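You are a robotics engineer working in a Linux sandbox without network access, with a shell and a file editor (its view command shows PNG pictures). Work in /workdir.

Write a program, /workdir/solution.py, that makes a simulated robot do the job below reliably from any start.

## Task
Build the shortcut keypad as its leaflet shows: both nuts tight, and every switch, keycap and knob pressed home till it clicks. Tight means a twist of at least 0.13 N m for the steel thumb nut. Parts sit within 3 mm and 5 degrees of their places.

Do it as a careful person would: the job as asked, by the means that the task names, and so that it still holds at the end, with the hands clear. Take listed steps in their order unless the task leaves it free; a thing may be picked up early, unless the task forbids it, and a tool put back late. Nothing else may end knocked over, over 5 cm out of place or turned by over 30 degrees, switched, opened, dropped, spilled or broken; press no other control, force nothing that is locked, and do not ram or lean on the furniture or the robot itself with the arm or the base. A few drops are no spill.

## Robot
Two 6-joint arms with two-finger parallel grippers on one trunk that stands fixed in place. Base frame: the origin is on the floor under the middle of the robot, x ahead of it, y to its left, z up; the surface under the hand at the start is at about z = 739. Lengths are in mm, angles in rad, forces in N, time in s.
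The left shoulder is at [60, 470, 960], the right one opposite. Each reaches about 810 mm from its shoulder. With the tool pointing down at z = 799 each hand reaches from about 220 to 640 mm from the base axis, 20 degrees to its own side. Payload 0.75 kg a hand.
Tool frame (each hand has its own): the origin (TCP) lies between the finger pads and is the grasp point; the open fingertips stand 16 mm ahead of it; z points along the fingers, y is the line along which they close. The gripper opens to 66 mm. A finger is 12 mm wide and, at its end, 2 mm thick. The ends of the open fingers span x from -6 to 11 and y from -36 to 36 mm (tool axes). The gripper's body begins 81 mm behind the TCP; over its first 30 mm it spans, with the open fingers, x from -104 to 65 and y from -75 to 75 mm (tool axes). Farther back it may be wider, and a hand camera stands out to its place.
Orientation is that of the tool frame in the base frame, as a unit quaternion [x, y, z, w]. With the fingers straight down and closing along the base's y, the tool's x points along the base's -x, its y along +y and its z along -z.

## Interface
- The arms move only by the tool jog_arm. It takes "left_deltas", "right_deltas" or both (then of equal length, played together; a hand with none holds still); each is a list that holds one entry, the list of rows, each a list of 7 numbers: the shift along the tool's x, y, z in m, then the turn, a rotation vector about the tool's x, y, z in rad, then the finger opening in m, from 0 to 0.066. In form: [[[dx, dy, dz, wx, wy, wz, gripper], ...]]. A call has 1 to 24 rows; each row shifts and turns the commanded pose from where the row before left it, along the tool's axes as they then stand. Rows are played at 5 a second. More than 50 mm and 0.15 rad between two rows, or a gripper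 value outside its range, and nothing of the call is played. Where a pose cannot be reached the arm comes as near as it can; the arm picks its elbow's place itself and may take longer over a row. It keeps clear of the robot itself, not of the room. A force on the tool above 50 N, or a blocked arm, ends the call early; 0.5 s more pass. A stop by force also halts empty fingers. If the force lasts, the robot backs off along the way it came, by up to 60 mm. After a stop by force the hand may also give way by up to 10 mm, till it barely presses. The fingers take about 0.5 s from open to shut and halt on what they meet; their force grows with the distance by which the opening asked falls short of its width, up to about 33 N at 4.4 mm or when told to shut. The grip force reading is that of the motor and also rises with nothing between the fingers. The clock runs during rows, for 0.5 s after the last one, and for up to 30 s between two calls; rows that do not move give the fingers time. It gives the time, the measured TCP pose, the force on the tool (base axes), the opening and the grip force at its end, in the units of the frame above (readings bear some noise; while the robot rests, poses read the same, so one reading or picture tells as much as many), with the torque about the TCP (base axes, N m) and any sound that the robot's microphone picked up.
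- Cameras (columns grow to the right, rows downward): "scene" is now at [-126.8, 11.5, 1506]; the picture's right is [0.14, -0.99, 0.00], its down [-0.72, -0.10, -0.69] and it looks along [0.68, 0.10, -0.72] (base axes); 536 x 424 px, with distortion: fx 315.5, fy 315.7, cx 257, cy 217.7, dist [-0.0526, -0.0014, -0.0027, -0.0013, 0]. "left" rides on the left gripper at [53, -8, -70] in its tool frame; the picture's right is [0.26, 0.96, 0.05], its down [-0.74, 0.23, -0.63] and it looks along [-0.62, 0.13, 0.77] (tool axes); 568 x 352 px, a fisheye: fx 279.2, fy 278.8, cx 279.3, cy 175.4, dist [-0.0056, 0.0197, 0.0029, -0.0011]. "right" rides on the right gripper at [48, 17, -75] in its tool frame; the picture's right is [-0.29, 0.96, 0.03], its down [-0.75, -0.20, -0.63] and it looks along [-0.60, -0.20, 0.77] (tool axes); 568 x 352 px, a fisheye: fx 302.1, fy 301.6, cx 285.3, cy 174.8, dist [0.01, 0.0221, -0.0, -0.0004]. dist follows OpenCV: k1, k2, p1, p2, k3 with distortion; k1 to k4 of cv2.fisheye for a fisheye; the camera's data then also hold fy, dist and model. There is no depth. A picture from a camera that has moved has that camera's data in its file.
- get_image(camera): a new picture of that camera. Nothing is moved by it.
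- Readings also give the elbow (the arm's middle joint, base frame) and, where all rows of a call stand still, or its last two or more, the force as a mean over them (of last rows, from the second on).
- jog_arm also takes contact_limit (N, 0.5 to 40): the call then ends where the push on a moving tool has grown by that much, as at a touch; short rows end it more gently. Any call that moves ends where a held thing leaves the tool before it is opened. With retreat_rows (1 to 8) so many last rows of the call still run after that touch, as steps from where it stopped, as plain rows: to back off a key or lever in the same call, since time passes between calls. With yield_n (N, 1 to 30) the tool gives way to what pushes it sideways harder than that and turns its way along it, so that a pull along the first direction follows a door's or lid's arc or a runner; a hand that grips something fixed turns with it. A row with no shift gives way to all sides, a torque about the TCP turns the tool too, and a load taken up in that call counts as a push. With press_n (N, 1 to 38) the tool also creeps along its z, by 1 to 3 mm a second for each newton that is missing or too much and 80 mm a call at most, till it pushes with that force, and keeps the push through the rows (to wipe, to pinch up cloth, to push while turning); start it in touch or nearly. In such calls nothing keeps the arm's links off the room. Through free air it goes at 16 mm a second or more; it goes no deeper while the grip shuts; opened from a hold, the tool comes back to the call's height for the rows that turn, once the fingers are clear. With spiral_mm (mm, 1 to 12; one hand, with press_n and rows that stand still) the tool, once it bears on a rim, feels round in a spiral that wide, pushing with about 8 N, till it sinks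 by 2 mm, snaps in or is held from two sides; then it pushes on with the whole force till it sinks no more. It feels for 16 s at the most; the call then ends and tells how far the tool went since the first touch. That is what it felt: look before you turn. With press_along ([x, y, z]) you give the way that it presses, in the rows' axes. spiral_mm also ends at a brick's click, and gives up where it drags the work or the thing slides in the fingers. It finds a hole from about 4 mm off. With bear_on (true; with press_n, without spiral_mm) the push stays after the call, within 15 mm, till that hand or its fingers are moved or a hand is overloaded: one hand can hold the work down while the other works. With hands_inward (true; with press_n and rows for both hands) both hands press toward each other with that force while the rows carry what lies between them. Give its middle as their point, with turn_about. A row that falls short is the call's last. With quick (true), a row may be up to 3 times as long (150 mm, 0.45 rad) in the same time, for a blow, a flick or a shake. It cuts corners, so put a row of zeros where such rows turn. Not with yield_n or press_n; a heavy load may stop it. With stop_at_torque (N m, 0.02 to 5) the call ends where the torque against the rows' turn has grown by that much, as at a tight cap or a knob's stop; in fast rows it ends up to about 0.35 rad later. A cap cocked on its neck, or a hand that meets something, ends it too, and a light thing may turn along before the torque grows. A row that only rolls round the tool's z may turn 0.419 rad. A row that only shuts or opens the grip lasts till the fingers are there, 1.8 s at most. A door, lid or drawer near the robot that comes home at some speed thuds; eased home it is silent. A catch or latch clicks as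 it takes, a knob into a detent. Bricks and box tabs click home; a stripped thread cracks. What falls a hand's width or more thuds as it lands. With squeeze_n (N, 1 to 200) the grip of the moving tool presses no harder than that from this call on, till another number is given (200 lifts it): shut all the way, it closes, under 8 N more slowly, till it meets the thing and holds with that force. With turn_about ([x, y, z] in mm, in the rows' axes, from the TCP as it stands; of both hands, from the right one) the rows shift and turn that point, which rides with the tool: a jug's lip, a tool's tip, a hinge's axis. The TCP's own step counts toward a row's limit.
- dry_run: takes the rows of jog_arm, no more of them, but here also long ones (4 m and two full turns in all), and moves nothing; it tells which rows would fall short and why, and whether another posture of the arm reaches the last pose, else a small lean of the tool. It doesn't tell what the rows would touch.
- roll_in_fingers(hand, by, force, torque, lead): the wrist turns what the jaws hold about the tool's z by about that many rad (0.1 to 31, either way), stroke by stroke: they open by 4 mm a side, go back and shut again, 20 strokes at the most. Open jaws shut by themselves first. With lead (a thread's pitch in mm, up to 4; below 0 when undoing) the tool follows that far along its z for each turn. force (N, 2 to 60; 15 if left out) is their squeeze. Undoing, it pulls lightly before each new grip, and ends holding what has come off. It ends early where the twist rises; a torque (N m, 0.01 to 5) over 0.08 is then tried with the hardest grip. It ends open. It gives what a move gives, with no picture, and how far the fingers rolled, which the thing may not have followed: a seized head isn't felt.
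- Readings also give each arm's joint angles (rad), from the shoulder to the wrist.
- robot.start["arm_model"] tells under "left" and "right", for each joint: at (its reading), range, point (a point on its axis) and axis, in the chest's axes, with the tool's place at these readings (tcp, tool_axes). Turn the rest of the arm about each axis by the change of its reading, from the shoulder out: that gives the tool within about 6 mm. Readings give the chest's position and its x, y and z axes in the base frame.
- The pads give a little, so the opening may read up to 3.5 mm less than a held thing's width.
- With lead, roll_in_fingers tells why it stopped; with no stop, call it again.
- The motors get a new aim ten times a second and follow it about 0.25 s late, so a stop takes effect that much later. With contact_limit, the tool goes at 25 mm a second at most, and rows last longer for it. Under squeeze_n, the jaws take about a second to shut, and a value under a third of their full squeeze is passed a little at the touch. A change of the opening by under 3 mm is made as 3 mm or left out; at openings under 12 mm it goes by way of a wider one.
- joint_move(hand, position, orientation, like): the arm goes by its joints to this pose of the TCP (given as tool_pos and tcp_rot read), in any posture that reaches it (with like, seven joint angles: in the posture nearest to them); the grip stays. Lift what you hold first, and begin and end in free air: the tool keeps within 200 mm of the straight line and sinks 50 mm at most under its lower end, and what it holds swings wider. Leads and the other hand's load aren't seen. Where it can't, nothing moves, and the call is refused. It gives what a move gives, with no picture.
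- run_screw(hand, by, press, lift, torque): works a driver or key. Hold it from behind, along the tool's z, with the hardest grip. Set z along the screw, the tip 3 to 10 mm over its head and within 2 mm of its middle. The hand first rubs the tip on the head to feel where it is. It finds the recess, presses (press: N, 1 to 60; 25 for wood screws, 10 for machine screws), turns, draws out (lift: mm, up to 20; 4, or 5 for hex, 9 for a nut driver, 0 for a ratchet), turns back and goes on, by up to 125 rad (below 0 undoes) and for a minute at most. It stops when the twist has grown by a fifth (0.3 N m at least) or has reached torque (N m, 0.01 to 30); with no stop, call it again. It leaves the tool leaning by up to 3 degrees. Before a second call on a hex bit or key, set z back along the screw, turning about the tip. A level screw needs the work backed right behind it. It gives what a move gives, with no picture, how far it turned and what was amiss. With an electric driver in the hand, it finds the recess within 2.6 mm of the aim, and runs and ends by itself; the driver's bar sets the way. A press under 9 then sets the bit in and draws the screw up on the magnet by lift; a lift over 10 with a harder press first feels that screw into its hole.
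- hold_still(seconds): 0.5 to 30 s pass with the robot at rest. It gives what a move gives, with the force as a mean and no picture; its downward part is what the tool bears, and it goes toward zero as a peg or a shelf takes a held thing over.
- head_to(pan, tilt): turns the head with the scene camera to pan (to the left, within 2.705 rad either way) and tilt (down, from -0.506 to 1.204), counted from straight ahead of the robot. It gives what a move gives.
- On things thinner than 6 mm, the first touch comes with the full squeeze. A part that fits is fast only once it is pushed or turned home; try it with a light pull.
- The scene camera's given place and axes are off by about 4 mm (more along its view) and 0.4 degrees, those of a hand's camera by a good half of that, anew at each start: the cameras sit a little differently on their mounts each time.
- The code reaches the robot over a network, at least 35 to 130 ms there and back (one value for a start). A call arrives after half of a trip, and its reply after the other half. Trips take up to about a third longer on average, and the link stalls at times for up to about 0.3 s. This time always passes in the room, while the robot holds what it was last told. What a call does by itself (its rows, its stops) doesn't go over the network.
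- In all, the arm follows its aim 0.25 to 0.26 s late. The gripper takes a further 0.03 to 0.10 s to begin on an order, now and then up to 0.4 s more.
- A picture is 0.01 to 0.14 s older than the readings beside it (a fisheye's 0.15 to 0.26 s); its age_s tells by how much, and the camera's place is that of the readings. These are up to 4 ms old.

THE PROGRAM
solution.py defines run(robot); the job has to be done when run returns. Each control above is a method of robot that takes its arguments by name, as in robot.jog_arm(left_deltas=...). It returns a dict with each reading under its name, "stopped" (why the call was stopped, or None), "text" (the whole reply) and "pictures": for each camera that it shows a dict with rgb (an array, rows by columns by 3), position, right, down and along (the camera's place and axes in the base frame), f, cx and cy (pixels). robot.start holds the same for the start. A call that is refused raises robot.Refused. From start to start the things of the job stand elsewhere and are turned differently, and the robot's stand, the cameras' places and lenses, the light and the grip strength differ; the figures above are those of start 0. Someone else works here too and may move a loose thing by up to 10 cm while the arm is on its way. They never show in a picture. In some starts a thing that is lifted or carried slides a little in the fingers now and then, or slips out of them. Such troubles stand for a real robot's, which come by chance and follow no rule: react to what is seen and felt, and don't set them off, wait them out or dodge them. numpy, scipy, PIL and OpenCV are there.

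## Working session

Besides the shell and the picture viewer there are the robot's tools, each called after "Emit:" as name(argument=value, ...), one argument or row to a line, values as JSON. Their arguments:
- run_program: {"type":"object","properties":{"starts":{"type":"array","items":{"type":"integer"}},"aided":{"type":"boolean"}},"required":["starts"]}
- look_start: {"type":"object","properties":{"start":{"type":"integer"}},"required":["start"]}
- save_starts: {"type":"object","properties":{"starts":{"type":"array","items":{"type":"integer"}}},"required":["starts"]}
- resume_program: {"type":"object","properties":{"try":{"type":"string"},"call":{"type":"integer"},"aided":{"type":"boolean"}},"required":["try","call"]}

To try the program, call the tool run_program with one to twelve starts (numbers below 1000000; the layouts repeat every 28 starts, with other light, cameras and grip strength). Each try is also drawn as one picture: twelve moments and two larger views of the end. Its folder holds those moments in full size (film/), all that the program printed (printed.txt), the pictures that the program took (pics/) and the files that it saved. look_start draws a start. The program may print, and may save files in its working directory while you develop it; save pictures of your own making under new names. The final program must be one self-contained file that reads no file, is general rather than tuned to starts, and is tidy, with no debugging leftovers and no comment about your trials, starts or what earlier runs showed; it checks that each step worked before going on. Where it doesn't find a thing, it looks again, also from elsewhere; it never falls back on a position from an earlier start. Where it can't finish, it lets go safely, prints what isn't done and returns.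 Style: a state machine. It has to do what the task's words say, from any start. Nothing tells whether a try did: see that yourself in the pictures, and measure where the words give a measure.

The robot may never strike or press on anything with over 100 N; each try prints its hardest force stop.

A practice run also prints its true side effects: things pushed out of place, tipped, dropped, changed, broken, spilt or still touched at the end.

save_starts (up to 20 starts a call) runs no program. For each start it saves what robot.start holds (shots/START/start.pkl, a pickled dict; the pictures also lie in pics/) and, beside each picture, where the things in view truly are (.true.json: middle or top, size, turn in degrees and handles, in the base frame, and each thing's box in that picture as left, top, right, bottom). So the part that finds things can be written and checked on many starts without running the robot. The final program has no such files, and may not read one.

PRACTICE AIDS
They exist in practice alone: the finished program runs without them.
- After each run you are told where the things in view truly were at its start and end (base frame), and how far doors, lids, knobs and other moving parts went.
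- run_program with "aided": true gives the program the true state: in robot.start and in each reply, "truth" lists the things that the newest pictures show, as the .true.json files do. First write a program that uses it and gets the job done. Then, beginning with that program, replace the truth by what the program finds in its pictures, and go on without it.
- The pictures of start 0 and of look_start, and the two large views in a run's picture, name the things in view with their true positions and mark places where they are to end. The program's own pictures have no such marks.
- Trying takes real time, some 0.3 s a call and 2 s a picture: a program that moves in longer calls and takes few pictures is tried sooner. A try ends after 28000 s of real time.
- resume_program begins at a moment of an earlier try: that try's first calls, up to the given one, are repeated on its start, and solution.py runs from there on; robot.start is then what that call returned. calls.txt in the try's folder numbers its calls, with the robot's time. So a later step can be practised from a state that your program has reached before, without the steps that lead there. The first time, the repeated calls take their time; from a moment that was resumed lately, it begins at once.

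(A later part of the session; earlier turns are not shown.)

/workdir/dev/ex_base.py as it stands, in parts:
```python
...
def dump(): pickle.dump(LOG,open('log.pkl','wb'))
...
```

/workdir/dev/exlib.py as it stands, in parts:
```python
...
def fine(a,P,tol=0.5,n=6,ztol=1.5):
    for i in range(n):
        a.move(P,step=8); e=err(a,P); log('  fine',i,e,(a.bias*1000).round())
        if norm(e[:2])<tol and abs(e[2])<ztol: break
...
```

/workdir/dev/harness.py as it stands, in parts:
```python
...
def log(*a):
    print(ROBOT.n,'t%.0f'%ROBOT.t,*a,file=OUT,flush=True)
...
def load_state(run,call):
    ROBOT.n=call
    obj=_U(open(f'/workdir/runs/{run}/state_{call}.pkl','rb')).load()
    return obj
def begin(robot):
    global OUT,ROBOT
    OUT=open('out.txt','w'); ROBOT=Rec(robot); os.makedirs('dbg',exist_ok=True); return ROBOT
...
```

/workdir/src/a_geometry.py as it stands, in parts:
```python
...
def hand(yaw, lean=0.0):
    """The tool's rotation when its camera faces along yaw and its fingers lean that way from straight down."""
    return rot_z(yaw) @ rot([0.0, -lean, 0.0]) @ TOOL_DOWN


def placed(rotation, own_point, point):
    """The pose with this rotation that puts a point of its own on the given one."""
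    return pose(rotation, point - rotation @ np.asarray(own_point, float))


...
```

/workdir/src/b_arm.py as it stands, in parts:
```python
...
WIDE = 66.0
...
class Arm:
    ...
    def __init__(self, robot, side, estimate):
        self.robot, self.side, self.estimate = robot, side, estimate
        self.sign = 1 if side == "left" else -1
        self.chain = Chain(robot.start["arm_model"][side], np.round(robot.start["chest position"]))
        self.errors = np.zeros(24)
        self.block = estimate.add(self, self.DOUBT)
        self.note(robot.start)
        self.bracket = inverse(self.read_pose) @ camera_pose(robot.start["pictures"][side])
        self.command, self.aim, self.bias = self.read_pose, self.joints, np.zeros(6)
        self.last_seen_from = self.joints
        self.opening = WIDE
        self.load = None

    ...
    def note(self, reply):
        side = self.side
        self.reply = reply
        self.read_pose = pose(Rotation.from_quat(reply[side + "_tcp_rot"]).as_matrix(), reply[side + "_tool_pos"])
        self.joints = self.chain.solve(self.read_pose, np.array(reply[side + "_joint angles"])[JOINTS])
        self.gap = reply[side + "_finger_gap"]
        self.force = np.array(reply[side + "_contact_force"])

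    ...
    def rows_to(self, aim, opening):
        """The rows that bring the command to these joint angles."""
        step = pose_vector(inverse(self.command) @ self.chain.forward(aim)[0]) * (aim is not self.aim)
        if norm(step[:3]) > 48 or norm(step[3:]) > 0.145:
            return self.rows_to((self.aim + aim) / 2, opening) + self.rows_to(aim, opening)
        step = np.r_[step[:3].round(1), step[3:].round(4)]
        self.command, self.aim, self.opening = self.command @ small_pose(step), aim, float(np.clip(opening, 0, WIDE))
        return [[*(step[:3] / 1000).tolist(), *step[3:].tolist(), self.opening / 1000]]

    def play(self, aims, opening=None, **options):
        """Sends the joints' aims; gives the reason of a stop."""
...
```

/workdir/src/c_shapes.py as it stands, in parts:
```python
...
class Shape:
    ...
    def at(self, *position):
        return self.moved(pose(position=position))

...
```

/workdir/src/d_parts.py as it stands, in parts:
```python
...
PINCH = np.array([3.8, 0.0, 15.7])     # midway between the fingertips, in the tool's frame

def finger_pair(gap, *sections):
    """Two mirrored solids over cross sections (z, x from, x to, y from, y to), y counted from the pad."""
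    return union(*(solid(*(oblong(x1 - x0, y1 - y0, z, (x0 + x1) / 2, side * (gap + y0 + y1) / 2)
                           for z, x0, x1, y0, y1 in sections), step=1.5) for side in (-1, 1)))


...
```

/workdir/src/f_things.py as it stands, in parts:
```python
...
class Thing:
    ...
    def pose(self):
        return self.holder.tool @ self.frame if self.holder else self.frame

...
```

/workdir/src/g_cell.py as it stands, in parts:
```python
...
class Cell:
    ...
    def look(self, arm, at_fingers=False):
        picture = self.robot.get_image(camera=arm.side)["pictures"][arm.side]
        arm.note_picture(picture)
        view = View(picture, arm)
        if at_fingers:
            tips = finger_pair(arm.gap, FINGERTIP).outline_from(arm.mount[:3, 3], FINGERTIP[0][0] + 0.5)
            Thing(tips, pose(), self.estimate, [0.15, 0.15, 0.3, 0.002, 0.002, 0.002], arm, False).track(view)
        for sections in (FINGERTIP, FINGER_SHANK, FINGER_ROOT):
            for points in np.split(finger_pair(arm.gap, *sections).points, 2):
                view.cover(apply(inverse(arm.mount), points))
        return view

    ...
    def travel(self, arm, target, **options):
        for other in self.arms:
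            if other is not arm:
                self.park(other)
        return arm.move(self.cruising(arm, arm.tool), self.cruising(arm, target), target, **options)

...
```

```bash
cd /workdir && cat dev/mk.sh dev/rec.py dev/harness.py dev/exlib.py dev/ex8.py dev/show.py dev/off.py
```

```text
#!/bin/bash
cd /workdir; cat src/*.py dev/rec.py dev/harness.py "$@" > solution.py; python3 -m py_compile solution.py
# ---- dev recorder
import pickle, os, time, sys
np.set_printoptions(precision=2,suppress=True,linewidth=220)
class Rec:
    def __init__(s,robot):
        s.r=robot; s.start=robot.start; s.Refused=robot.Refused; s.n=0; s.f=open('rec.pkl','wb'); s.put('start',{},robot.start); s.truth=robot.start.get('truth'); s.t=0
    def put(s,name,kw,r):
        if isinstance(r,dict):
            r=dict(r); r['n']=s.n; r['pictures']={k:{**{a:b for a,b in c.items() if a!='rgb'},'png':cv2.imencode('.png',c['rgb'],[cv2.IMWRITE_PNG_COMPRESSION,1])[1]} for k,c in r.get('pictures',{}).items()}
        pickle.dump((name,kw,r),s.f); s.f.flush()
    def __getattr__(s,name):
        if name.startswith('__'): raise AttributeError(name)
        def f(**kw):
            s.n+=1
            try: r=getattr(s.r,name)(**kw)
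            except s.Refused as e:
                s.put(name,kw,'refused: %s'%e); raise
            s.put(name,kw,r); s.t=r.get('t',s.t)
            if r.get('truth'): s.truth=r['truth']
            if name!='get_image' and extra(r) and globals().get('OUT'): log('   >>',extra(r))
            return r
        return f
def extra(r):
    keep=[l for l in r['text'].split('\n') if not l.startswith(('t:','left_','right_','chest','head pan','left joints','right joints'))]
    return ' | '.join(keep)
# ---- dev harness (after rec.py)
OUT=None; ROBOT=None; NPIC=[0]
def log(*a):
    print(ROBOT.n,'t%.0f'%ROBOT.t,*a,file=OUT,flush=True)
class _P(pickle.Pickler):
    def persistent_id(s,o):
        if o is ROBOT: return ('robot',)
        if isinstance(o,type) and globals().get(o.__name__) is o and o.__module__==Rec.__module__: return ('g',o.__name__)
        return None
class _U(pickle.Unpickler):
    def persistent_load(s,p): return ROBOT if p[0]=='robot' else globals()[p[1]]
def save_state(obj,tag=''):
    with open('state_%d.pkl'%ROBOT.n,'wb') as f: _P(f).dump(obj)
    log('STATE',tag)
def load_state(run,call):
    ROBOT.n=call
    obj=_U(open(f'/workdir/runs/{run}/state_{call}.pkl','rb')).load()
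    return obj
def begin(robot):
    global OUT,ROBOT
    OUT=open('out.txt','w'); ROBOT=Rec(robot); os.makedirs('dbg',exist_ok=True); return ROBOT
DEG=np.array([1,1,1,57.3,57.3,57.3])
def tru(name,near=None):
    c=[t for t in ROBOT.truth if name in t['name']]
    if near is not None: c.sort(key=lambda t:norm(np.array(t['centre'])-near))
    return c[0] if c else None
def true_pose(t): return level([*t['centre'][:2],t['foot_top_z'][0]],np.radians(t['yaw']))
def brief(t): return t and (t['centre'],t['yaw'],t['tilt'],t['foot_top_z'])
_fit=Thing.fit
def _logged_fit(self,view,*a,**k):
    f=_fit(self,view,*a,**k)
    if f.support>0:
        log('   fit',getattr(self,'name','?'),'s%.2f v%.2f m%.1f'%(f.support,f.in_view,f.surprise),f.change*DEG)
        ROBOT.put('fit',{'n':ROBOT.n,'name':getattr(self,'name','?'),'s':f.support},(view.pixels(apply(f.pose,f.points)).astype(np.float32),f.hits.astype(np.float32)))
    return f
Thing.fit=_logged_fit
def setup(robot):
    c=Cell(robot); T={t['name']:t for t in robot.truth}; c.T0=list(robot.truth)
    def mk(n,sh,tl):
        t=Thing(sh,true_pose(T[n]),c.estimate,[5,5,5,tl,tl,0.03]); t.name=n.split()[-1]; return t
    c.keypad=mk('keypad base',base_shape(),1e-4); c.circuit_board=mk('keypad circuit board',circuit_board_shape(),0.04); c.plate=mk('switch plate',plate_shape(),0.04)
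    big=[c.keypad,c.circuit_board,c.plate]
    for a in c.arms[::-1]:
        b=min(big[1:],key=lambda t:norm(t.pose[:3,3]-a.chain.shoulder))
        for k,(t,roll,out_,side) in enumerate([(b,0,0,0),(b,0.9,0,0.4),(b,2.2,0.3,0),(b,1.2,-0.3,0),(b,-1.2,0,-0.4),(b,-2.3,0.1,0.3),(c.keypad,-0.7,0.2,0),(c.keypad,0.7,0.3,0)]):
            p=t.pose[:3,3]; be=heading(p-a.chain.shoulder)
            P=a.chain.pulled_in(placed(rot_z(be)@rot([side,-out_,0])@hand(roll),[-30,0,120],p))
            if not a.chain.reaches(P,600): log('skip'); continue
            c.travel(a,P,step=35); log('view',k,a.tool[:3,3]-P[:3,3],(a.bias*1000).round())
            v=c.look(a,k<2)
            for t in sorted(big,key=lambda t:norm(t.in_camera(v)[:3,3])):
                if norm(t.in_camera(v)[:3,3])<380: t.track(v,0.45,0.4)
    log('scale',c.estimate.scale)
    for t,n in zip(big,('base','board','plate')): log(n,pose_vector(inverse(true_pose([x for x in c.T0 if n in x['name']][0]))@t.pose)*DEG)
    return c
def err(a,P): return np.r_[apply(a.tool,PINCH)-apply(P,PINCH),rotvec(a.tool[:3,:3]@P[:3,:3].T)*57.3]
def fine(a,P,tol=0.5,n=6,ztol=1.5):
    for i in range(n):
        a.move(P,step=8); e=err(a,P); log('  fine',i,e,(a.bias*1000).round())
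        if norm(e[:2])<tol and abs(e[2])<ztol: break
def take(a,t):
    t.relocate(inverse(a.tool)@t.pose,[1.5,1.5,1,0.03,0.03,0.03],a)
def run(robot):
    robot=begin(robot); c=setup(robot); save_state(c,'calibrated')
    a=c.arms[0]; b=c.circuit_board; k=c.keypad
    G=lambda:placed(b.pose[:3,:3]@hand(np.pi/2),PINCH,b.at(-36,16,2.0)[:3,3])
    c.travel(a,raised(G(),30),opening=30); b.track(c.look(a))
    fine(a,raised(G(),7),0.8); b.track(c.look(a))
    a.move(raised(G(),-1),step=3,free=False); log('down',err(a,G()),a.force)
    a.grip(0); log('gap',a.gap,err(a,G())); take(a,b); b.track(c.look(a))
    a.move(raised(a.tool,40),step=10); b.loosen([.5,.5,.5,.02,.02,.01]); b.track(c.look(a)); log(brief(tru('board')),a.force)
    S=lambda:k.at(0,0,18)@inverse(b.frame)
    c.travel(a,S()@inverse(inverse(b.frame))@pose(position=[0,-50,35])@inverse(b.frame))
    def see():
        v=c.look(a); b.loosen([.1,.1,.1,.003,.003,.001]); b.track(v); v.cover(apply(b.in_camera(v),b.shape.points)); k.track(v,0.4,0.15)
    see(); save_state(c,'pcb held')
    def holes(): return np.array([apply(inverse(k.pose),b.at(*s)[:3,3])-np.r_[s,18]*k.scale for s in STUDS]).ravel()
    a.move(raised(S(),25),step=15); log(holes()); see()
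    fine(a,raised(S(),15),0.4); log(holes()); see(); log(holes())
    for h in (11,7,3,-1):
        a.move(raised(S(),h),step=2,free=False); log('h',h,holes(),a.force); b.loosen([.5,.5,.5,.02,.02,.01]); see(); log(holes(),brief(tru('board')),brief(tru('base')))
    a.grip(25); a.move(raised(a.tool,60),step=10); c.look(a); log(brief(tru('board')),brief(tru('base')))
    save_state(c,'pcb on')
# usage: show.py run cols scale [crop x,y,r] n1 n2 ... | a-b  : pictures by call number with fits drawn
import sys; sys.path.insert(0,'/workdir/dev')
from lib import *
run,cols,k=sys.argv[1],int(sys.argv[2]),float(sys.argv[3]); args=sys.argv[4:]; crop=None; plain='plain' in args; args=[a for a in args if a!='plain']
if ',' in args[0]: crop=list(map(float,args.pop(0).split(',')))
want=set()
for a in args: want|=set(range(int(a.split('-')[0]),int(a.split('-')[-1])+1))
P={};F={}
for name,kw,r in load_rec(run,False):
    if name=='get_image' and r['n'] in want: P[r['n']]=(kw['camera'],cv2.imdecode(r['pictures'][kw['camera']]['png'],1))
    if name=='fit' and kw['n'] in want and not plain: F.setdefault(kw['n'],[]).append((kw,r))
ims=[]
for n,(cam,rgb) in sorted(P.items()):
    dots=[]
    for kw,(u,h) in F.get(n,[]): dots+=[(u[h>0.4],(0,255,0)),(u[h<=0.4],(255,0,0))]
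    if cam=='scene': rgb=cv2.resize(rgb,(568,449))[50:402][::-1,::-1]; dots=[]
    c,r=((284,176),(284,176)) if crop is None else ((568-crop[0],352-crop[1]),(crop[2],crop[-1]))
    ims.append(zoom(rgb,c,r,k,text=f'{n} {cam} '+' '.join('%s %.2f'%(kw['name'],kw['s']) for kw,_ in F.get(n,[])),dots=dots))
save('m.png',grid(ims,cols)); print(sorted(P))
# offline helpers: load src, replay a recording
import sys; sys.path.insert(0,'/workdir/dev')
from lib import *
import time
for _f in sorted(glob.glob('/workdir/src/*.py')): exec(compile(open(_f).read(),_f,'exec'))
np.set_printoptions(precision=2,suppress=True,linewidth=220)
class Fake:
    def __init__(s,start): s.start=start
def truth_of(rec):
    T={}
    for n,kw,r in rec:
        if isinstance(r,dict):
            for t in r.get('truth') or []: T[(t['name'],tuple(t['centre']))]=t
    return list(T.values())
def true_pose(t): return level([*t['centre'][:2],t['foot_top_z'][0]],np.radians(t['yaw']))
def pics(rec):
    gap={}
    for i,(n,kw,r) in enumerate(rec):
        if not isinstance(r,dict): continue
        for s in ('left','right'): gap[s]=r.get(s+'_finger_gap',gap.get(s))
        if 'left_tool_pos' in r: last=r
        if n=='get_image': yield i,kw['camera'],r['pictures'][kw['camera']],last
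def overlay(view,shape,rel,k=1.5,box=None,text='',fit=None,size=None):
    P,t=shape.seen_from(inverse(rel)[:3,3]); uv=view.pixels(apply(rel,P))
    if box is None: c,r=(284,176),(284,176)
    else:
        c=(uv.min(0)+uv.max(0))/2; r=(uv.max(0)-uv.min(0)).max()/2*box; k=size/2/r+1e-9
    dots=[(uv,(0,255,255))]
    if fit is not None and fit.support>0:
        u=view.pixels(apply(rel,fit.points)); dots=[(u[fit.hits>0.4],(0,255,0)),(u[fit.hits<=0.4],(255,0,0))]
    return zoom(view.lens['rgb'],c,r,k,text=text,dots=dots)
```

```bash
cd /workdir && python3 - <<'E'
import re
p='src/b_arm.py'; s=open(p).read()
s=s.replace("        self.opening = self.gap\n","        self.opening = WIDE\n")
s=s.replace("aim, float(opening)\n","aim, float(np.clip(opening, 0, WIDE))\n")
open(p,'w').write(s)
E
dev/mk.sh dev/exlib.py dev/ex8.py; cat dev/lib.py
```

```text
import pickle,glob,sys,os,json
sys.path.insert(0,'/workdir/dev')
from plot import plot,grid
import numpy as np, cv2
np.set_printoptions(precision=2,suppress=True,linewidth=220)
def rundir(name):
    return sorted(glob.glob(f'/workdir/runs/{name}'))[-1]
def load_rec(name,decode=True):
    out=[]
    with open(rundir(name)+'/rec.pkl','rb') as f:
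        while True:
            try: e=pickle.load(f)
            except EOFError: break
            if decode and isinstance(e[2],dict):
                for c in e[2].get('pictures',{}).values(): c['rgb']=cv2.imdecode(c.pop('png'),1)
            out.append(e)
    return out
def save(name,rgb): cv2.imwrite('/workdir/tmp/'+name,np.ascontiguousarray(np.clip(rgb,0,255).astype(np.uint8)[...,::-1]))
def shot(s): return pickle.load(open(f'/workdir/shots/{s}/start.pkl','rb'))
def zoom(rgb,c,r,k,lines=(),text='',dots=()):
    rx,ry=(r,r) if np.isscalar(r) else r
    M=np.array([[k,0,k*(rx-c[0])],[0,k,k*(ry-c[1])]],float)
    im=cv2.warpAffine(np.clip(rgb,0,255).astype(np.uint8),M,(int(2*rx*k),int(2*ry*k)),flags=cv2.INTER_CUBIC)
    for pts,col in lines:
        cv2.polylines(im,[((np.asarray(pts)*k+M[:,2])*16).astype(np.int32)],False,col,1,cv2.LINE_AA,4)
    for pts,col in dots:
        for p in np.asarray(pts).reshape(-1,2)*k+M[:,2]:
            if abs(p).max()<1e4: cv2.circle(im,(int(p[0]*16),int(p[1]*16)),14,col,-1,cv2.LINE_AA,4)
    im=im[::-1,::-1].copy()
    for i,t in enumerate(text.split('\n')):
        cv2.putText(im,t,(2,12+13*i),0,0.4,(0,0,0),3); cv2.putText(im,t,(2,12+13*i),0,0.4,(255,255,0),1)
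    return im
```

Emit:
run_program(
  starts=[23],
  aided=true,
)

```text
start 23: the program crashed; ended at 6 s after 3 calls; force stops 0; side effects: none; picture: runs/015_start23/film.png
truly, at the start (base frame, mm): keypad base middle [439.0, 34.0, 740.0], turned -96.0 degrees; keypad circuit board middle [286.0, 196.0, 745.0], turned -91.0 degrees; switch plate middle [274.0, -90.0, 738.0], turned 86.0 degrees; steel thumb nut middle [465.0, -176.0, 730.0], turned 103.0 degrees; steel thumb nut middle [337.0, 6.0, 730.0], turned -118.0 degrees; orange key switch middle [344.0, 145.0, 734.0], turned -85.0 degrees; yellow key switch middle [565.0, 349.0, 734.0], turned -6.0 degrees; green key switch middle [507.0, -1.0, 734.0], turned 175.0 degrees; red key switch middle [518.0, 255.0, 734.0], turned -116.0 degrees; blue key switch middle [467.0, 182.0, 734.0], turned -90.0 degrees; white key switch middle [530.0, 328.0, 734.0], turned -31.0 degrees; pink keycap middle [394.0, -108.0, 730.0], turned 105.0 degrees; orange keycap middle [597.0, -216.0, 730.0], turned -142.0 degrees; yellow keycap middle [352.0, -275.0, 730.0], turned 172.0 degrees; green keycap middle [552.0, -283.0, 730.0], turned -28.0 degrees; red keycap middle [373.0, 38.0, 730.0], turned -64.0 degrees
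truly, at the end (base frame, mm): keypad base middle [439.0, 34.0, 740.0], turned -96.0 degrees; keypad circuit board middle [286.0, 196.0, 745.0], turned -91.0 degrees; switch plate middle [274.0, -90.0, 738.0], turned 86.0 degrees; steel thumb nut middle [337.0, 6.0, 730.0], turned -118.0 degrees; pink key switch middle [520.0, 59.0, 734.0], turned 24.0 degrees; orange key switch middle [344.0, 145.0, 734.0], turned -85.0 degrees; yellow key switch middle [565.0, 349.0, 734.0], turned -6.0 degrees; green key switch middle [507.0, -1.0, 734.0], turned 175.0 degrees; red key switch middle [518.0, 255.0, 734.0], turned -116.0 degrees; blue key switch middle [467.0, 182.0, 734.0], turned -90.0 degrees; white key switch middle [530.0, 328.0, 734.0], turned -31.0 degrees; pink keycap middle [394.0, -108.0, 730.0], turned 105.0 degrees; yellow keycap middle [352.0, -275.0, 730.0], turned 172.0 degrees; green keycap middle [552.0, -283.0, 730.0], turned -28.0 degrees; red keycap middle [373.0, 38.0, 730.0], turned -64.0 degrees; blue keycap middle [232.0, 90.0, 730.0], turned 92.0 degrees
Traceback (most recent call last):
  File "solution.py", line 850, in run
    robot=begin(robot); c=setup(robot); save_state(c,'calibrated')
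                          ~~~~~^^^^^^^
  File "solution.py", line 836, in setup
    v=c.look(a,k<2)
  File "solution.py", line 740, in look
    tips = finger_pair(arm.gap, FINGERTIP).outline_from(arm.mount[:3, 3], FINGERTIP[0][0] + 0.5)
           ~~~~~~~~~~~^^^^^^^^^^^^^^^^^^^^
  File "solution.py", line 486, in finger_pair
    return union(*(solid(*(oblong(x1 - x0, y1 - y0, z, (x0 + x1) / 2, side * (gap + y0 + y1) / 2)
  File "solution.py", line 486, in <genexpr>
    return union(*(solid(*(oblong(x1 - x0, y1 - y0, z, (x0 + x1) / 2, side * (gap + y0 + y1) / 2)
                   ~~~~~^^^^^^^^^^^^^^^^^^^^^^^^^^^^^^^^^^^^^^^^^^^^^^^^^^^^^^^^^^^^^^^^^^^^^^^^^
  File "solution.py", line 487, in <genexpr>
    for z, x0, x1, y0, y1 in sections), step=1.5) for side in (-1, 1)))
        ^^^^^^^^^^^^^^^^^
ValueError: not enough values to unpack (expected 5, got 2)
```

```bash
cd /workdir && sed -i 's/def finger_pair(gap, \*sections)/def finger_pair(gap, sections)/' src/d_parts.py && sed -i 's/finger_pair(arm.gap, \*sections)/finger_pair(arm.gap, sections)/' src/g_cell.py && grep -n finger_pair -r src dev | cut -c1-160; dev/mk.sh dev/exlib.py dev/ex8.py
```

```text
src/d_parts.py:50:def finger_pair(gap, sections):
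src/g_cell.py:23:            tips = finger_pair(arm.gap, FINGERTIP).outline_from(arm.mount[:3, 3], FINGERTIP[0][0] + 0.5)
src/g_cell.py:26:            for points in np.split(finger_pair(arm.gap, sections).points, 2):
```

Emit:
run_program(
  starts=[23],
  aided=true,
)

```text
start 23: the program ran to its end; ended at 85 s after 57 calls; force stops 0; side effects: kp board is still touched; picture: runs/016_start23/film.png
truly, at the start (base frame, mm): keypad base middle [439.0, 34.0, 740.0], turned -96.0 degrees; keypad circuit board middle [286.0, 196.0, 745.0], turned -91.0 degrees; switch plate middle [274.0, -90.0, 738.0], turned 86.0 degrees; steel thumb nut middle [465.0, -176.0, 730.0], turned 103.0 degrees; steel thumb nut middle [337.0, 6.0, 730.0], turned -118.0 degrees; orange key switch middle [344.0, 145.0, 734.0], turned -85.0 degrees; yellow key switch middle [565.0, 349.0, 734.0], turned -6.0 degrees; green key switch middle [507.0, -1.0, 734.0], turned 175.0 degrees; red key switch middle [518.0, 255.0, 734.0], turned -116.0 degrees; blue key switch middle [467.0, 182.0, 734.0], turned -90.0 degrees; white key switch middle [530.0, 328.0, 734.0], turned -31.0 degrees; pink keycap middle [394.0, -108.0, 730.0], turned 105.0 degrees; orange keycap middle [597.0, -216.0, 730.0], turned -142.0 degrees; yellow keycap middle [352.0, -275.0, 730.0], turned 172.0 degrees; green keycap middle [552.0, -283.0, 730.0], turned -28.0 degrees; red keycap middle [373.0, 38.0, 730.0], turned -64.0 degrees
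truly, at the end (base frame, mm): keypad base middle [440.0, 34.0, 740.0], turned -96.0 degrees; keypad circuit board middle [443.0, 22.0, 820.0], turned -95.0 degrees; switch plate middle [274.0, -90.0, 738.0], turned 86.0 degrees; steel thumb nut middle [465.0, -176.0, 730.0], turned 103.0 degrees; pink key switch middle [520.0, 59.0, 734.0], turned 24.0 degrees; orange key switch middle [344.0, 145.0, 734.0], turned -85.0 degrees; yellow key switch middle [565.0, 349.0, 734.0], turned -6.0 degrees; green key switch middle [507.0, -1.0, 734.0], turned 175.0 degrees; red key switch middle [518.0, 255.0, 734.0], turned -116.0 degrees; white key switch middle [530.0, 328.0, 734.0], turned -31.0 degrees; pink keycap middle [394.0, -108.0, 730.0], turned 105.0 degrees; yellow keycap middle [352.0, -275.0, 730.0], turned 172.0 degrees; green keycap middle [552.0, -283.0, 730.0], turned -28.0 degrees; red keycap middle [373.0, 38.0, 730.0], turned -64.0 degrees; blue keycap middle [232.0, 90.0, 730.0], turned 92.0 degrees; black knob middle [364.0, -38.0, 733.0], turned 119.0 degrees
```

```bash
cd /workdir && cut -c1-190 runs/016_start23/out.txt | awk '!/fit/ || $1>33'; python3 dev/show.py 016_start23 3 1.0 34-60
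```

```text
2 t6 view 0 [ 0.22 -0.86 -3.1 ] [ 1. -6. -1.  1.  2. -2.]
3 t6 skip
3 t6 skip
3 t6 skip
4 t10 view 4 [ 1.19 -2.22 -1.94] [ 1. -9. -3.  7. -1. -4.]
6 t14 view 5 [-1.31  1.57  1.09] [-2. -9. -1.  6. -2. -5.]
8 t17 view 6 [-0.93 -0.71 -2.84] [ -1. -10.  -5.  -0.   0.  -3.]
9 t17 skip
11 t24 view 0 [-1.41  4.26 -5.5 ] [-1. -5. -4.  4.  3. -5.]
13 t28 view 1 [ 2.05  1.57 -1.34] [ 3. -9. -5.  9.  4. -5.]
15 t34 view 2 [ 1.41 -3.44  6.38] [ -2.   3.  -0.  19.   1. -17.]
17 t37 view 3 [-3.1   0.85 -5.1 ] [ -1. -10.   2.  10.  -5.  -6.]
19 t42 view 4 [ 1.95 -2.63  0.8 ] [ -1. -10.   4.   1.   1.  -3.]
21 t45 view 5 [ 0.16  3.8  -0.76] [-1. -8. -4. 10. -1. -8.]
23 t49 view 6 [-0.65 -0.2  -1.29] [  1. -11.  -2.   0.  -4.  -1.]
25 t52 view 7 [ 1.62 -1.5   2.6 ] [ 0. -9.  0.  5.  1.  3.]
26 t52 scale 0.9604759258031372
26 t52 base [-6.05 -5.85  2.24 -0.   -0.    0.85]
26 t52 board [-4.91 -8.99  0.43 -0.3  -0.33  0.82]
26 t52 plate [ 2.47  5.53  2.15 -0.2   0.45  1.04]
26 t52 STATE calibrated
29 t57   fine 0 [ 0.53 -0.42 -0.53  0.07  0.05 -0.03] [ 1. -7.  2.  3.  3. -1.]
31 t59 down [ 0.14 -0.27  0.38  0.08  0.15 -0.06] [ 0.9 -1.1  8.8]
32 t60 gap 9.4 [ 1.44 -1.44  0.19 -0.02 -0.34 -0.06]
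35 t62    fit board s0.64 v0.49 m0.1 [-0.01 -0.    0.04 -0.04 -0.05 -0.01]
35 t62 ([287.0, 196.0, 786.0], -91.0, 0, [776.0, 796.0]) [-0.5  1.5 -6.8]
37 t65    fit board s0.59 v0.49 m0.4 [-0.03  0.01 -0.02  0.03 -0.05  0.03]
37 t65    fit base s0.65 v0.11 m2.0 [ 0.44 -0.8  -0.46 -0.14 -0.14  0.1 ]
37 t65 STATE pcb held
38 t67 [ 0.66 -0.54 23.73  0.66  0.28 23.67]
39 t67    fit board s0.62 v0.49 m0.4 [ 0.01  0.03 -0.06  0.04  0.06  0.02]
40 t69   fine 0 [ 2.11 -1.61  2.13 -0.4  -0.49 -0.3 ] [ -0. -15.   8.   5.  -7.  -1.]
41 t70   fine 1 [-0.21  0.4  -1.13 -0.05 -0.05  0.02] [  0. -15.   3.   5.  -2.  -1.]
42 t71   fine 2 [-0.94  1.56 -0.5   0.32  0.27  0.05] [  0. -15.   1.   5.  -6.  -1.]
43 t72   fine 3 [-0.72 -1.2   0.24 -0.15  0.06  0.03] [ -1. -15.   2.   3.  -6.  -2.]
44 t73   fine 4 [ 0.91 -0.79  0.16 -0.05 -0.29 -0.07] [ -1. -16.   4.   6.  -4.  -3.]
45 t74   fine 5 [ 0.29 -0.46  0.38 -0.03  0.05  0.05] [ -1. -18.   9.   5.  -7.  -3.]
45 t74 [ 0.44  0.27 15.34  0.44  0.44 15.47]
46 t74    fit board s0.61 v0.49 m0.2 [-0.01  0.01 -0.03  0.03  0.02  0.02]
46 t74 [ 0.44  0.57 15.26  0.44  0.68 15.16]
47 t76 h 11 [ 0.1  -0.14 11.81  0.1  -0.12 12.69] [-3.4  3.6  3.7]
48 t76    fit board s0.63 v0.49 m0.5 [ 0.08  0.02  0.2   0.08 -0.35  0.04]
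48 t76 [ 0.15  0.24 11.41  0.14  0.39 13.36] ([441.0, 33.0, 764.0], -96.0, 0, [754.0, 774.0]) ([439.0, 34.0, 740.0], -96.0, 0, [725.0, 754.0])
49 t77 h 7 [-0.08 -0.54 11.89 -0.08 -0.3  12.34] [-10.2  13.3   6. ]
50 t77    fit board s0.64 v0.49 m0.6 [-0.05  0.01  0.23 -0.   -0.48  0.01]
50 t77 [ 0.09 -0.22 11.1   0.07  0.03 13.27] ([440.0, 33.0, 764.0], -96.0, 0, [754.0, 774.0]) ([439.0, 34.0, 740.0], -96.0, 0, [725.0, 754.0])
51 t79 h 3 [ 0.27  0.78 11.42  0.26  1.17 12.68] [-14.   13.4   9.4]
52 t79    fit board s0.65 v0.49 m0.3 [ 0.02  0.02  0.1  -0.22 -0.17  0.01]
52 t79 [ 0.29  0.9  11.29  0.28  1.46 13.2 ] ([441.0, 33.0, 764.0], -95.0, 0, [754.0, 774.0]) ([440.0, 34.0, 740.0], -96.0, 0, [725.0, 754.0])
53 t81 h -1 [ 2.35  4.15 11.13  2.34  4.13 13.54] [-9.6 10.8 12.9]
54 t81    fit board s0.65 v0.49 m0.3 [ 0.03 -0.03  0.08 -0.19  0.15  0.06]
54 t81    fit base s0.72 v0.04 m0.8 [ 0.07  0.43 -0.08  0.07 -0.05 -0.05]
54 t81 [ 2.73  4.31 11.45  2.71  4.6  13.47] ([444.0, 30.0, 764.0], -95.0, 1, [754.0, 775.0]) ([440.0, 34.0, 740.0], -96.0, 0, [725.0, 754.0])
57 t85 ([443.0, 22.0, 820.0], -95.0, 1, [808.0, 831.0]) ([440.0, 34.0, 740.0], -96.0, 0, [725.0, 754.0])
57 t85 STATE pcb on
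[35, 37, 39, 46, 48, 50, 52, 54, 57]
```

View /workdir/tmp/m.png

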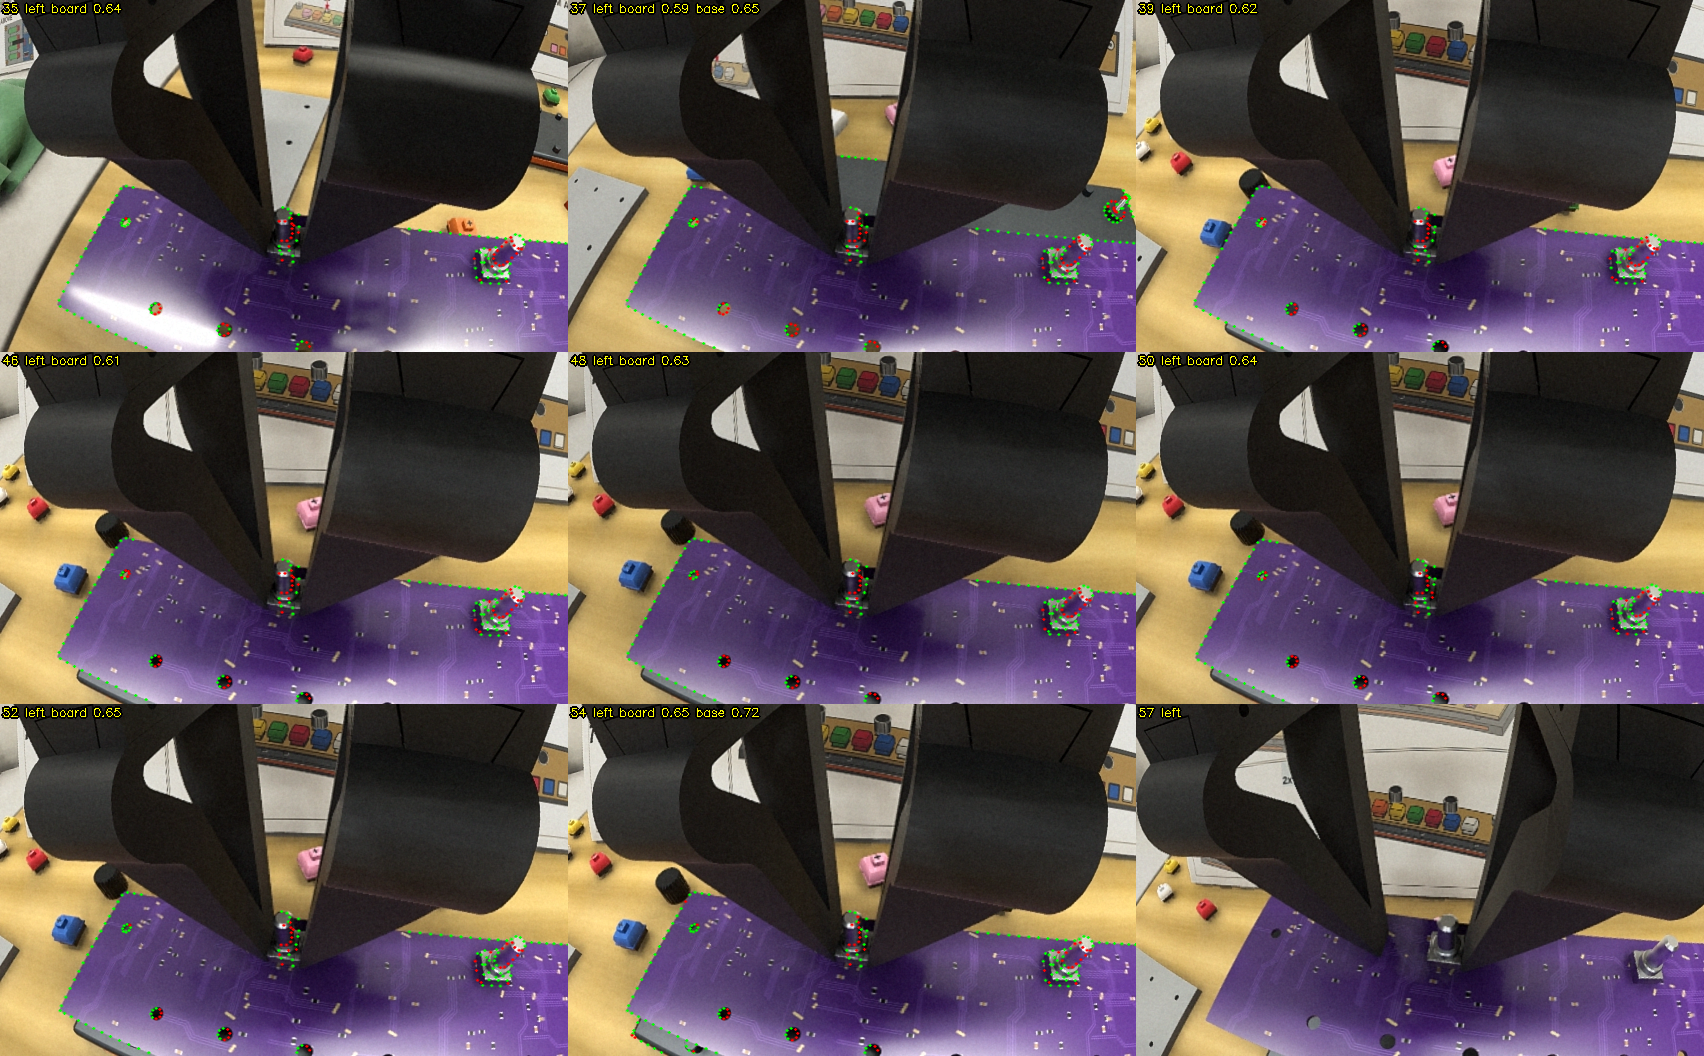

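```bash
cd /workdir && python3 dev/show.py 016_start23 5 8 125,222,20 35 37 39 46 48 50 52 54 plain; cp tmp/m.png tmp/a.png;  python3 dev/show.py 016_start23 5 3.2 295,240,50 35 46 48 54 57 plain; python3 -c "
import cv2,numpy as np
a=cv2.imread('tmp/a.png');b=cv2.imread('tmp/m.png');cv2.imwrite('tmp/m.png',np.vstack([a,b]))"; grep fit runs/016_start23/out.txt | cut -c1-100 | head -60
```

```text
[35, 37, 39, 46, 48, 50, 52, 54]
[35, 46, 48, 54, 57]
3 t6    fit ? s0.95 v1.00 m2.8 [-1.6  -5.64  1.52  0.23  0.02  0.06]
3 t6    fit plate s0.91 v0.91 m1.9 [  0.74 -10.77  -6.35  -4.09   2.05   5.66]
3 t6    fit base s0.76 v1.00 m1.4 [-3.33 -0.64  0.03  1.11 -0.92  0.77]
5 t10    fit plate s0.80 v0.89 m1.5 [ 4.19  3.1  -0.84 -0.1  -0.43  0.39]
5 t10    fit board s0.80 v0.17 m0.7 [-2.56 -2.93 -0.13 -0.66 -0.48 -0.42]
5 t10    fit base s0.74 v0.17 m1.3 [ 1.45 -0.1  -0.27 -0.29 -0.31 -0.25]
7 t14    fit plate s0.91 v0.87 m1.1 [ 1.03  0.32  0.69  0.07  0.05 -0.15]
7 t14    fit base s0.65 v0.37 m1.5 [ 1.13 -1.    1.08 -0.06 -0.15 -0.22]
9 t17    fit base s0.73 v0.75 m2.1 [ 1.65 -2.3   1.37 -0.15 -0.14 -0.04]
12 t24    fit ? s0.97 v1.00 m1.3 [-1.83 -1.52  1.88 -0.01 -0.01  0.13]
12 t24    fit board s0.87 v0.79 m2.1 [20.46 -4.49  3.94 -0.73 -5.61  5.73]
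12 t24    fit base s0.73 v1.00 m1.7 [ 3.63  2.19  5.26  0.07 -1.61  0.79]
14 t28    fit ? s0.94 v1.00 m0.3 [-0.02  0.02  0.09 -0.02  0.01  0.04]
14 t28    fit board s0.75 v0.92 m2.6 [ 4.74 -1.23 -0.37 -0.06 -0.69 -0.31]
14 t28    fit base s0.60 v0.26 m2.5 [-0.12  0.62 -2.49 -0.34 -0.16 -0.09]
16 t34    fit board s0.85 v0.82 m1.4 [-0.44  0.99  0.56  0.24  0.15  0.13]
16 t34    fit base s0.71 v0.27 m2.4 [-0.65 -1.13 -0.88 -0.28  0.04  0.18]
18 t37    fit board s0.85 v0.89 m1.9 [-1.73  0.29 -0.62  0.08  0.18  0.08]
20 t42    fit board s0.79 v0.80 m1.0 [-0.33 -0.21 -0.44  0.25  0.    0.1 ]
20 t42    fit base s0.66 v0.33 m2.2 [ 0.03 -1.84  0.23 -0.3   0.09  0.14]
22 t45    fit board s0.82 v0.87 m2.9 [ 1.83  0.84  0.43  0.09 -0.41 -0.05]
22 t45    fit base s0.52 v0.03 m0.1 [ 0.   -0.06 -0.04 -0.    0.01 -0.01]
22 t45    fit plate s0.90 v0.43 m2.6 [-0.25  1.05  2.72  0.01  0.17  0.19]
24 t49    fit base s0.74 v0.69 m1.7 [-0.35 -1.15 -3.18 -0.24  0.11 -0.07]
24 t49    fit plate s0.87 v0.10 m1.7 [ 0.89  0.28 -0.01  0.07 -0.01 -0.05]
26 t52    fit base s0.64 v0.71 m1.6 [-0.98  0.38  0.31 -0.02  0.02  0.06]
28 t56    fit board s0.74 v0.62 m2.4 [-0.83 -1.17 -0.61 -0.21  0.09 -0.01]
30 t57    fit board s0.65 v0.55 m1.1 [ 0.21 -0.03 -0.03  0.03 -0.09 -0.01]
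33 t60    fit board s0.65 v0.49 m1.4 [ 0.93  1.68  0.57  0.36 -0.06 -0.18]
35 t62    fit board s0.64 v0.49 m0.1 [-0.01 -0.    0.04 -0.04 -0.05 -0.01]
37 t65    fit board s0.59 v0.49 m0.4 [-0.03  0.01 -0.02  0.03 -0.05  0.03]
37 t65    fit base s0.65 v0.11 m2.0 [ 0.44 -0.8  -0.46 -0.14 -0.14  0.1 ]
39 t67    fit board s0.62 v0.49 m0.4 [ 0.01  0.03 -0.06  0.04  0.06  0.02]
46 t74    fit board s0.61 v0.49 m0.2 [-0.01  0.01 -0.03  0.03  0.02  0.02]
48 t76    fit board s0.63 v0.49 m0.5 [ 0.08  0.02  0.2   0.08 -0.35  0.04]
50 t77    fit board s0.64 v0.49 m0.6 [-0.05  0.01  0.23 -0.   -0.48  0.01]
52 t79    fit board s0.65 v0.49 m0.3 [ 0.02  0.02  0.1  -0.22 -0.17  0.01]
54 t81    fit board s0.65 v0.49 m0.3 [ 0.03 -0.03  0.08 -0.19  0.15  0.06]
54 t81    fit base s0.72 v0.04 m0.8 [ 0.07  0.43 -0.08  0.07 -0.05 -0.05]
```

View /workdir/tmp/m.png

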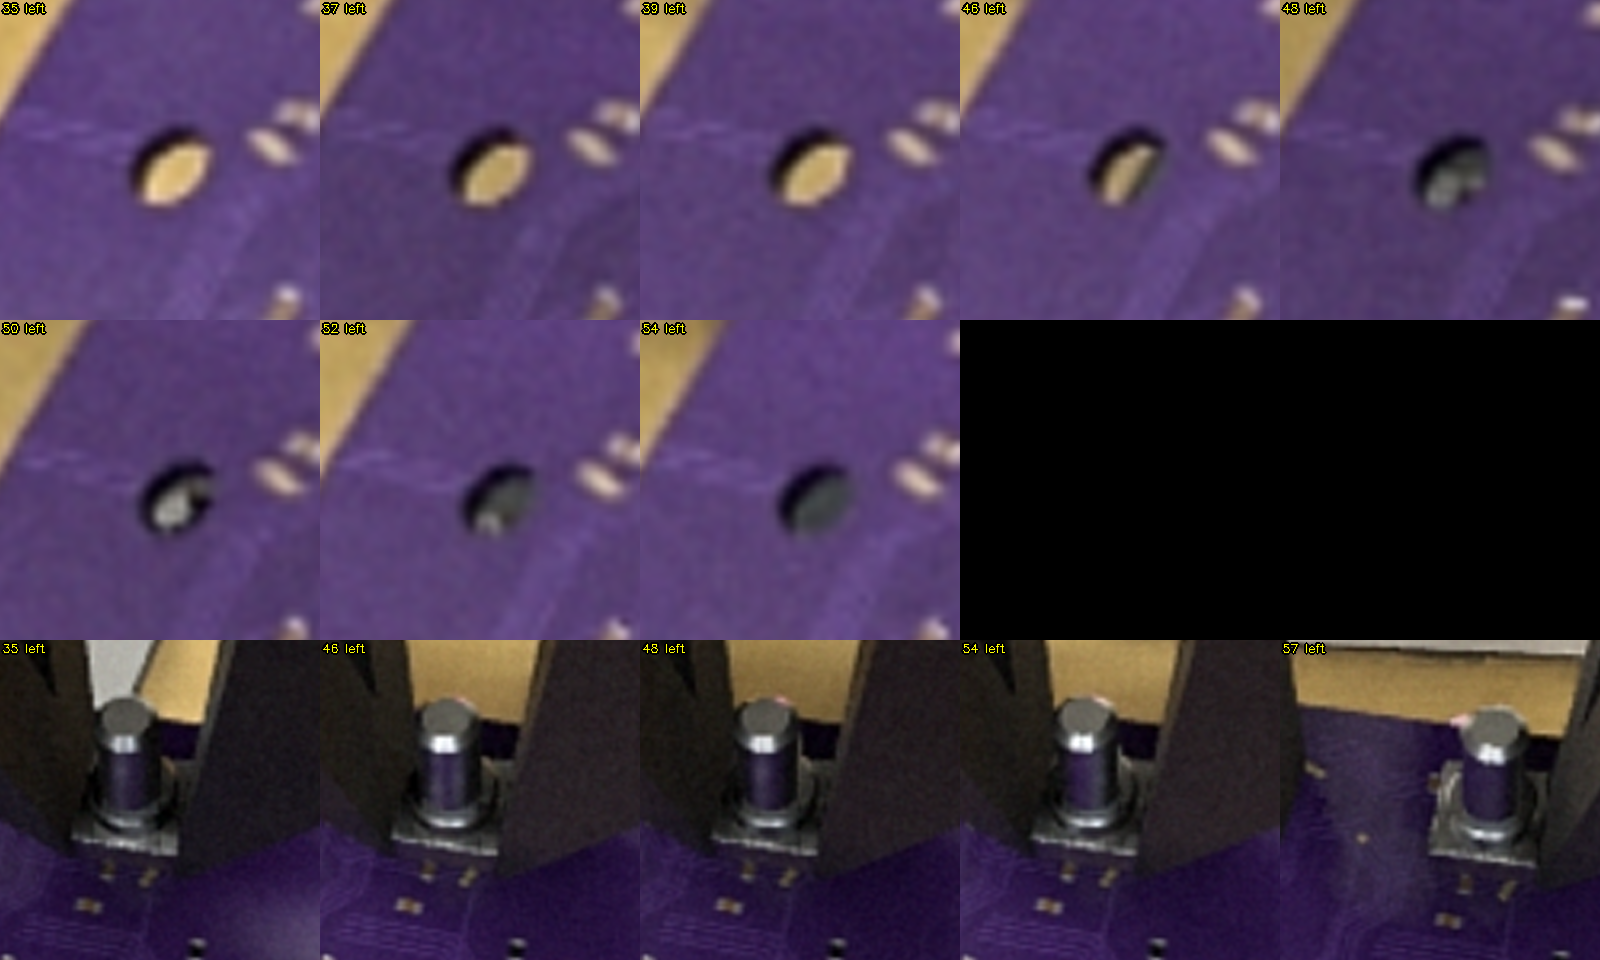

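```bash
cd /workdir
cat > dev/ex9.py <<'E'
def run(robot):
    robot=begin(robot); c=load_state('016_start23',26)
    for a in c.arms: a.note(robot.start)
    a=c.arms[0]; k=c.keypad
    P=placed(k.pose[:3,:3]@hand(np.pi/2),PINCH,k.at(-36,16,60)[:3,3])
    c.travel(a,P); fine(a,P,0.1,2)
    D=[]
    def go(tag,aims,**o):
        j=a.joints; a.play(aims,**o); D.append((tag,a.aim.copy(),a.joints.copy()))
        log(tag,'aim-q',(a.aim-a.joints)*1e3,'dq',(a.joints-j)*1e3,a.force,a.reply['left_torque'])
    mid=a.joints+a.bias
    e=np.eye(6)*1e-3
    for i in range(10): go('tiny',[mid+e[5]*0.3*(i%2)])
    for i in range(4): go('still',[a.aim])
    for i in range(5): go('tinylong',[mid+e[5]*0.3*(k%2) for k in range(8)])
    for j in (4,3,0,2):
        for s in (2,4,6,8,10,12,8,4,2,0,-2,-4,0): go('ramp%d %d'%(j,s),[mid+e[j]*s])
    pickle.dump(D,open('D.pkl','wb'))
E
dev/mk.sh dev/exlib.py dev/ex9.py; head -30 runs/016_start23/calls.txt | cut -c1-100 | tail -8
```

```text
23 48.8 s jog_arm
24 48.9 s get_image
25 52.2 s jog_arm
26 52.2 s get_image
27 55.5 s jog_arm
28 55.6 s get_image
29 57.4 s jog_arm
30 57.5 s get_image
```

Emit:
resume_program(
  try="016_start23",
  call=26,
  aided=true,
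)

```text
start 23: the program ran to its end; ended at 119 s after 74 calls; force stops 0; side effects: none; picture: runs/017_start23/film.png
truly, at the start (base frame, mm): keypad base middle [439.0, 34.0, 740.0], turned -96.0 degrees; keypad circuit board middle [286.0, 196.0, 745.0], turned -91.0 degrees; switch plate middle [274.0, -90.0, 738.0], turned 86.0 degrees; steel thumb nut middle [465.0, -176.0, 730.0], turned 103.0 degrees; steel thumb nut middle [337.0, 6.0, 730.0], turned -118.0 degrees; orange key switch middle [344.0, 145.0, 734.0], turned -85.0 degrees; yellow key switch middle [565.0, 349.0, 734.0], turned -6.0 degrees; green key switch middle [507.0, -1.0, 734.0], turned 175.0 degrees; red key switch middle [518.0, 255.0, 734.0], turned -116.0 degrees; blue key switch middle [467.0, 182.0, 734.0], turned -90.0 degrees; white key switch middle [530.0, 328.0, 734.0], turned -31.0 degrees; pink keycap middle [394.0, -108.0, 730.0], turned 105.0 degrees; orange keycap middle [597.0, -216.0, 730.0], turned -142.0 degrees; yellow keycap middle [352.0, -275.0, 730.0], turned 172.0 degrees; green keycap middle [552.0, -283.0, 730.0], turned -28.0 degrees; red keycap middle [373.0, 38.0, 730.0], turned -64.0 degrees
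truly, at the end (base frame, mm): keypad base middle [439.0, 34.0, 740.0], turned -96.0 degrees; keypad circuit board middle [286.0, 196.0, 745.0], turned -91.0 degrees; switch plate middle [274.0, -90.0, 738.0], turned 86.0 degrees; steel thumb nut middle [465.0, -176.0, 730.0], turned 103.0 degrees; steel thumb nut middle [337.0, 6.0, 730.0], turned -118.0 degrees; pink key switch middle [520.0, 59.0, 734.0], turned 24.0 degrees; orange key switch middle [344.0, 145.0, 734.0], turned -85.0 degrees; green key switch middle [507.0, -1.0, 734.0], turned 175.0 degrees; blue key switch middle [467.0, 182.0, 734.0], turned -90.0 degrees; pink keycap middle [394.0, -108.0, 730.0], turned 105.0 degrees; yellow keycap middle [352.0, -275.0, 730.0], turned 172.0 degrees; red keycap middle [373.0, 38.0, 730.0], turned -64.0 degrees; blue keycap middle [232.0, 90.0, 730.0], turned 92.0 degrees; white keycap middle [517.0, 104.0, 730.0], turned 66.0 degrees; black knob middle [364.0, -38.0, 733.0], turned 119.0 degrees; black knob middle [503.0, 172.0, 733.0], turned -58.0 degrees
```

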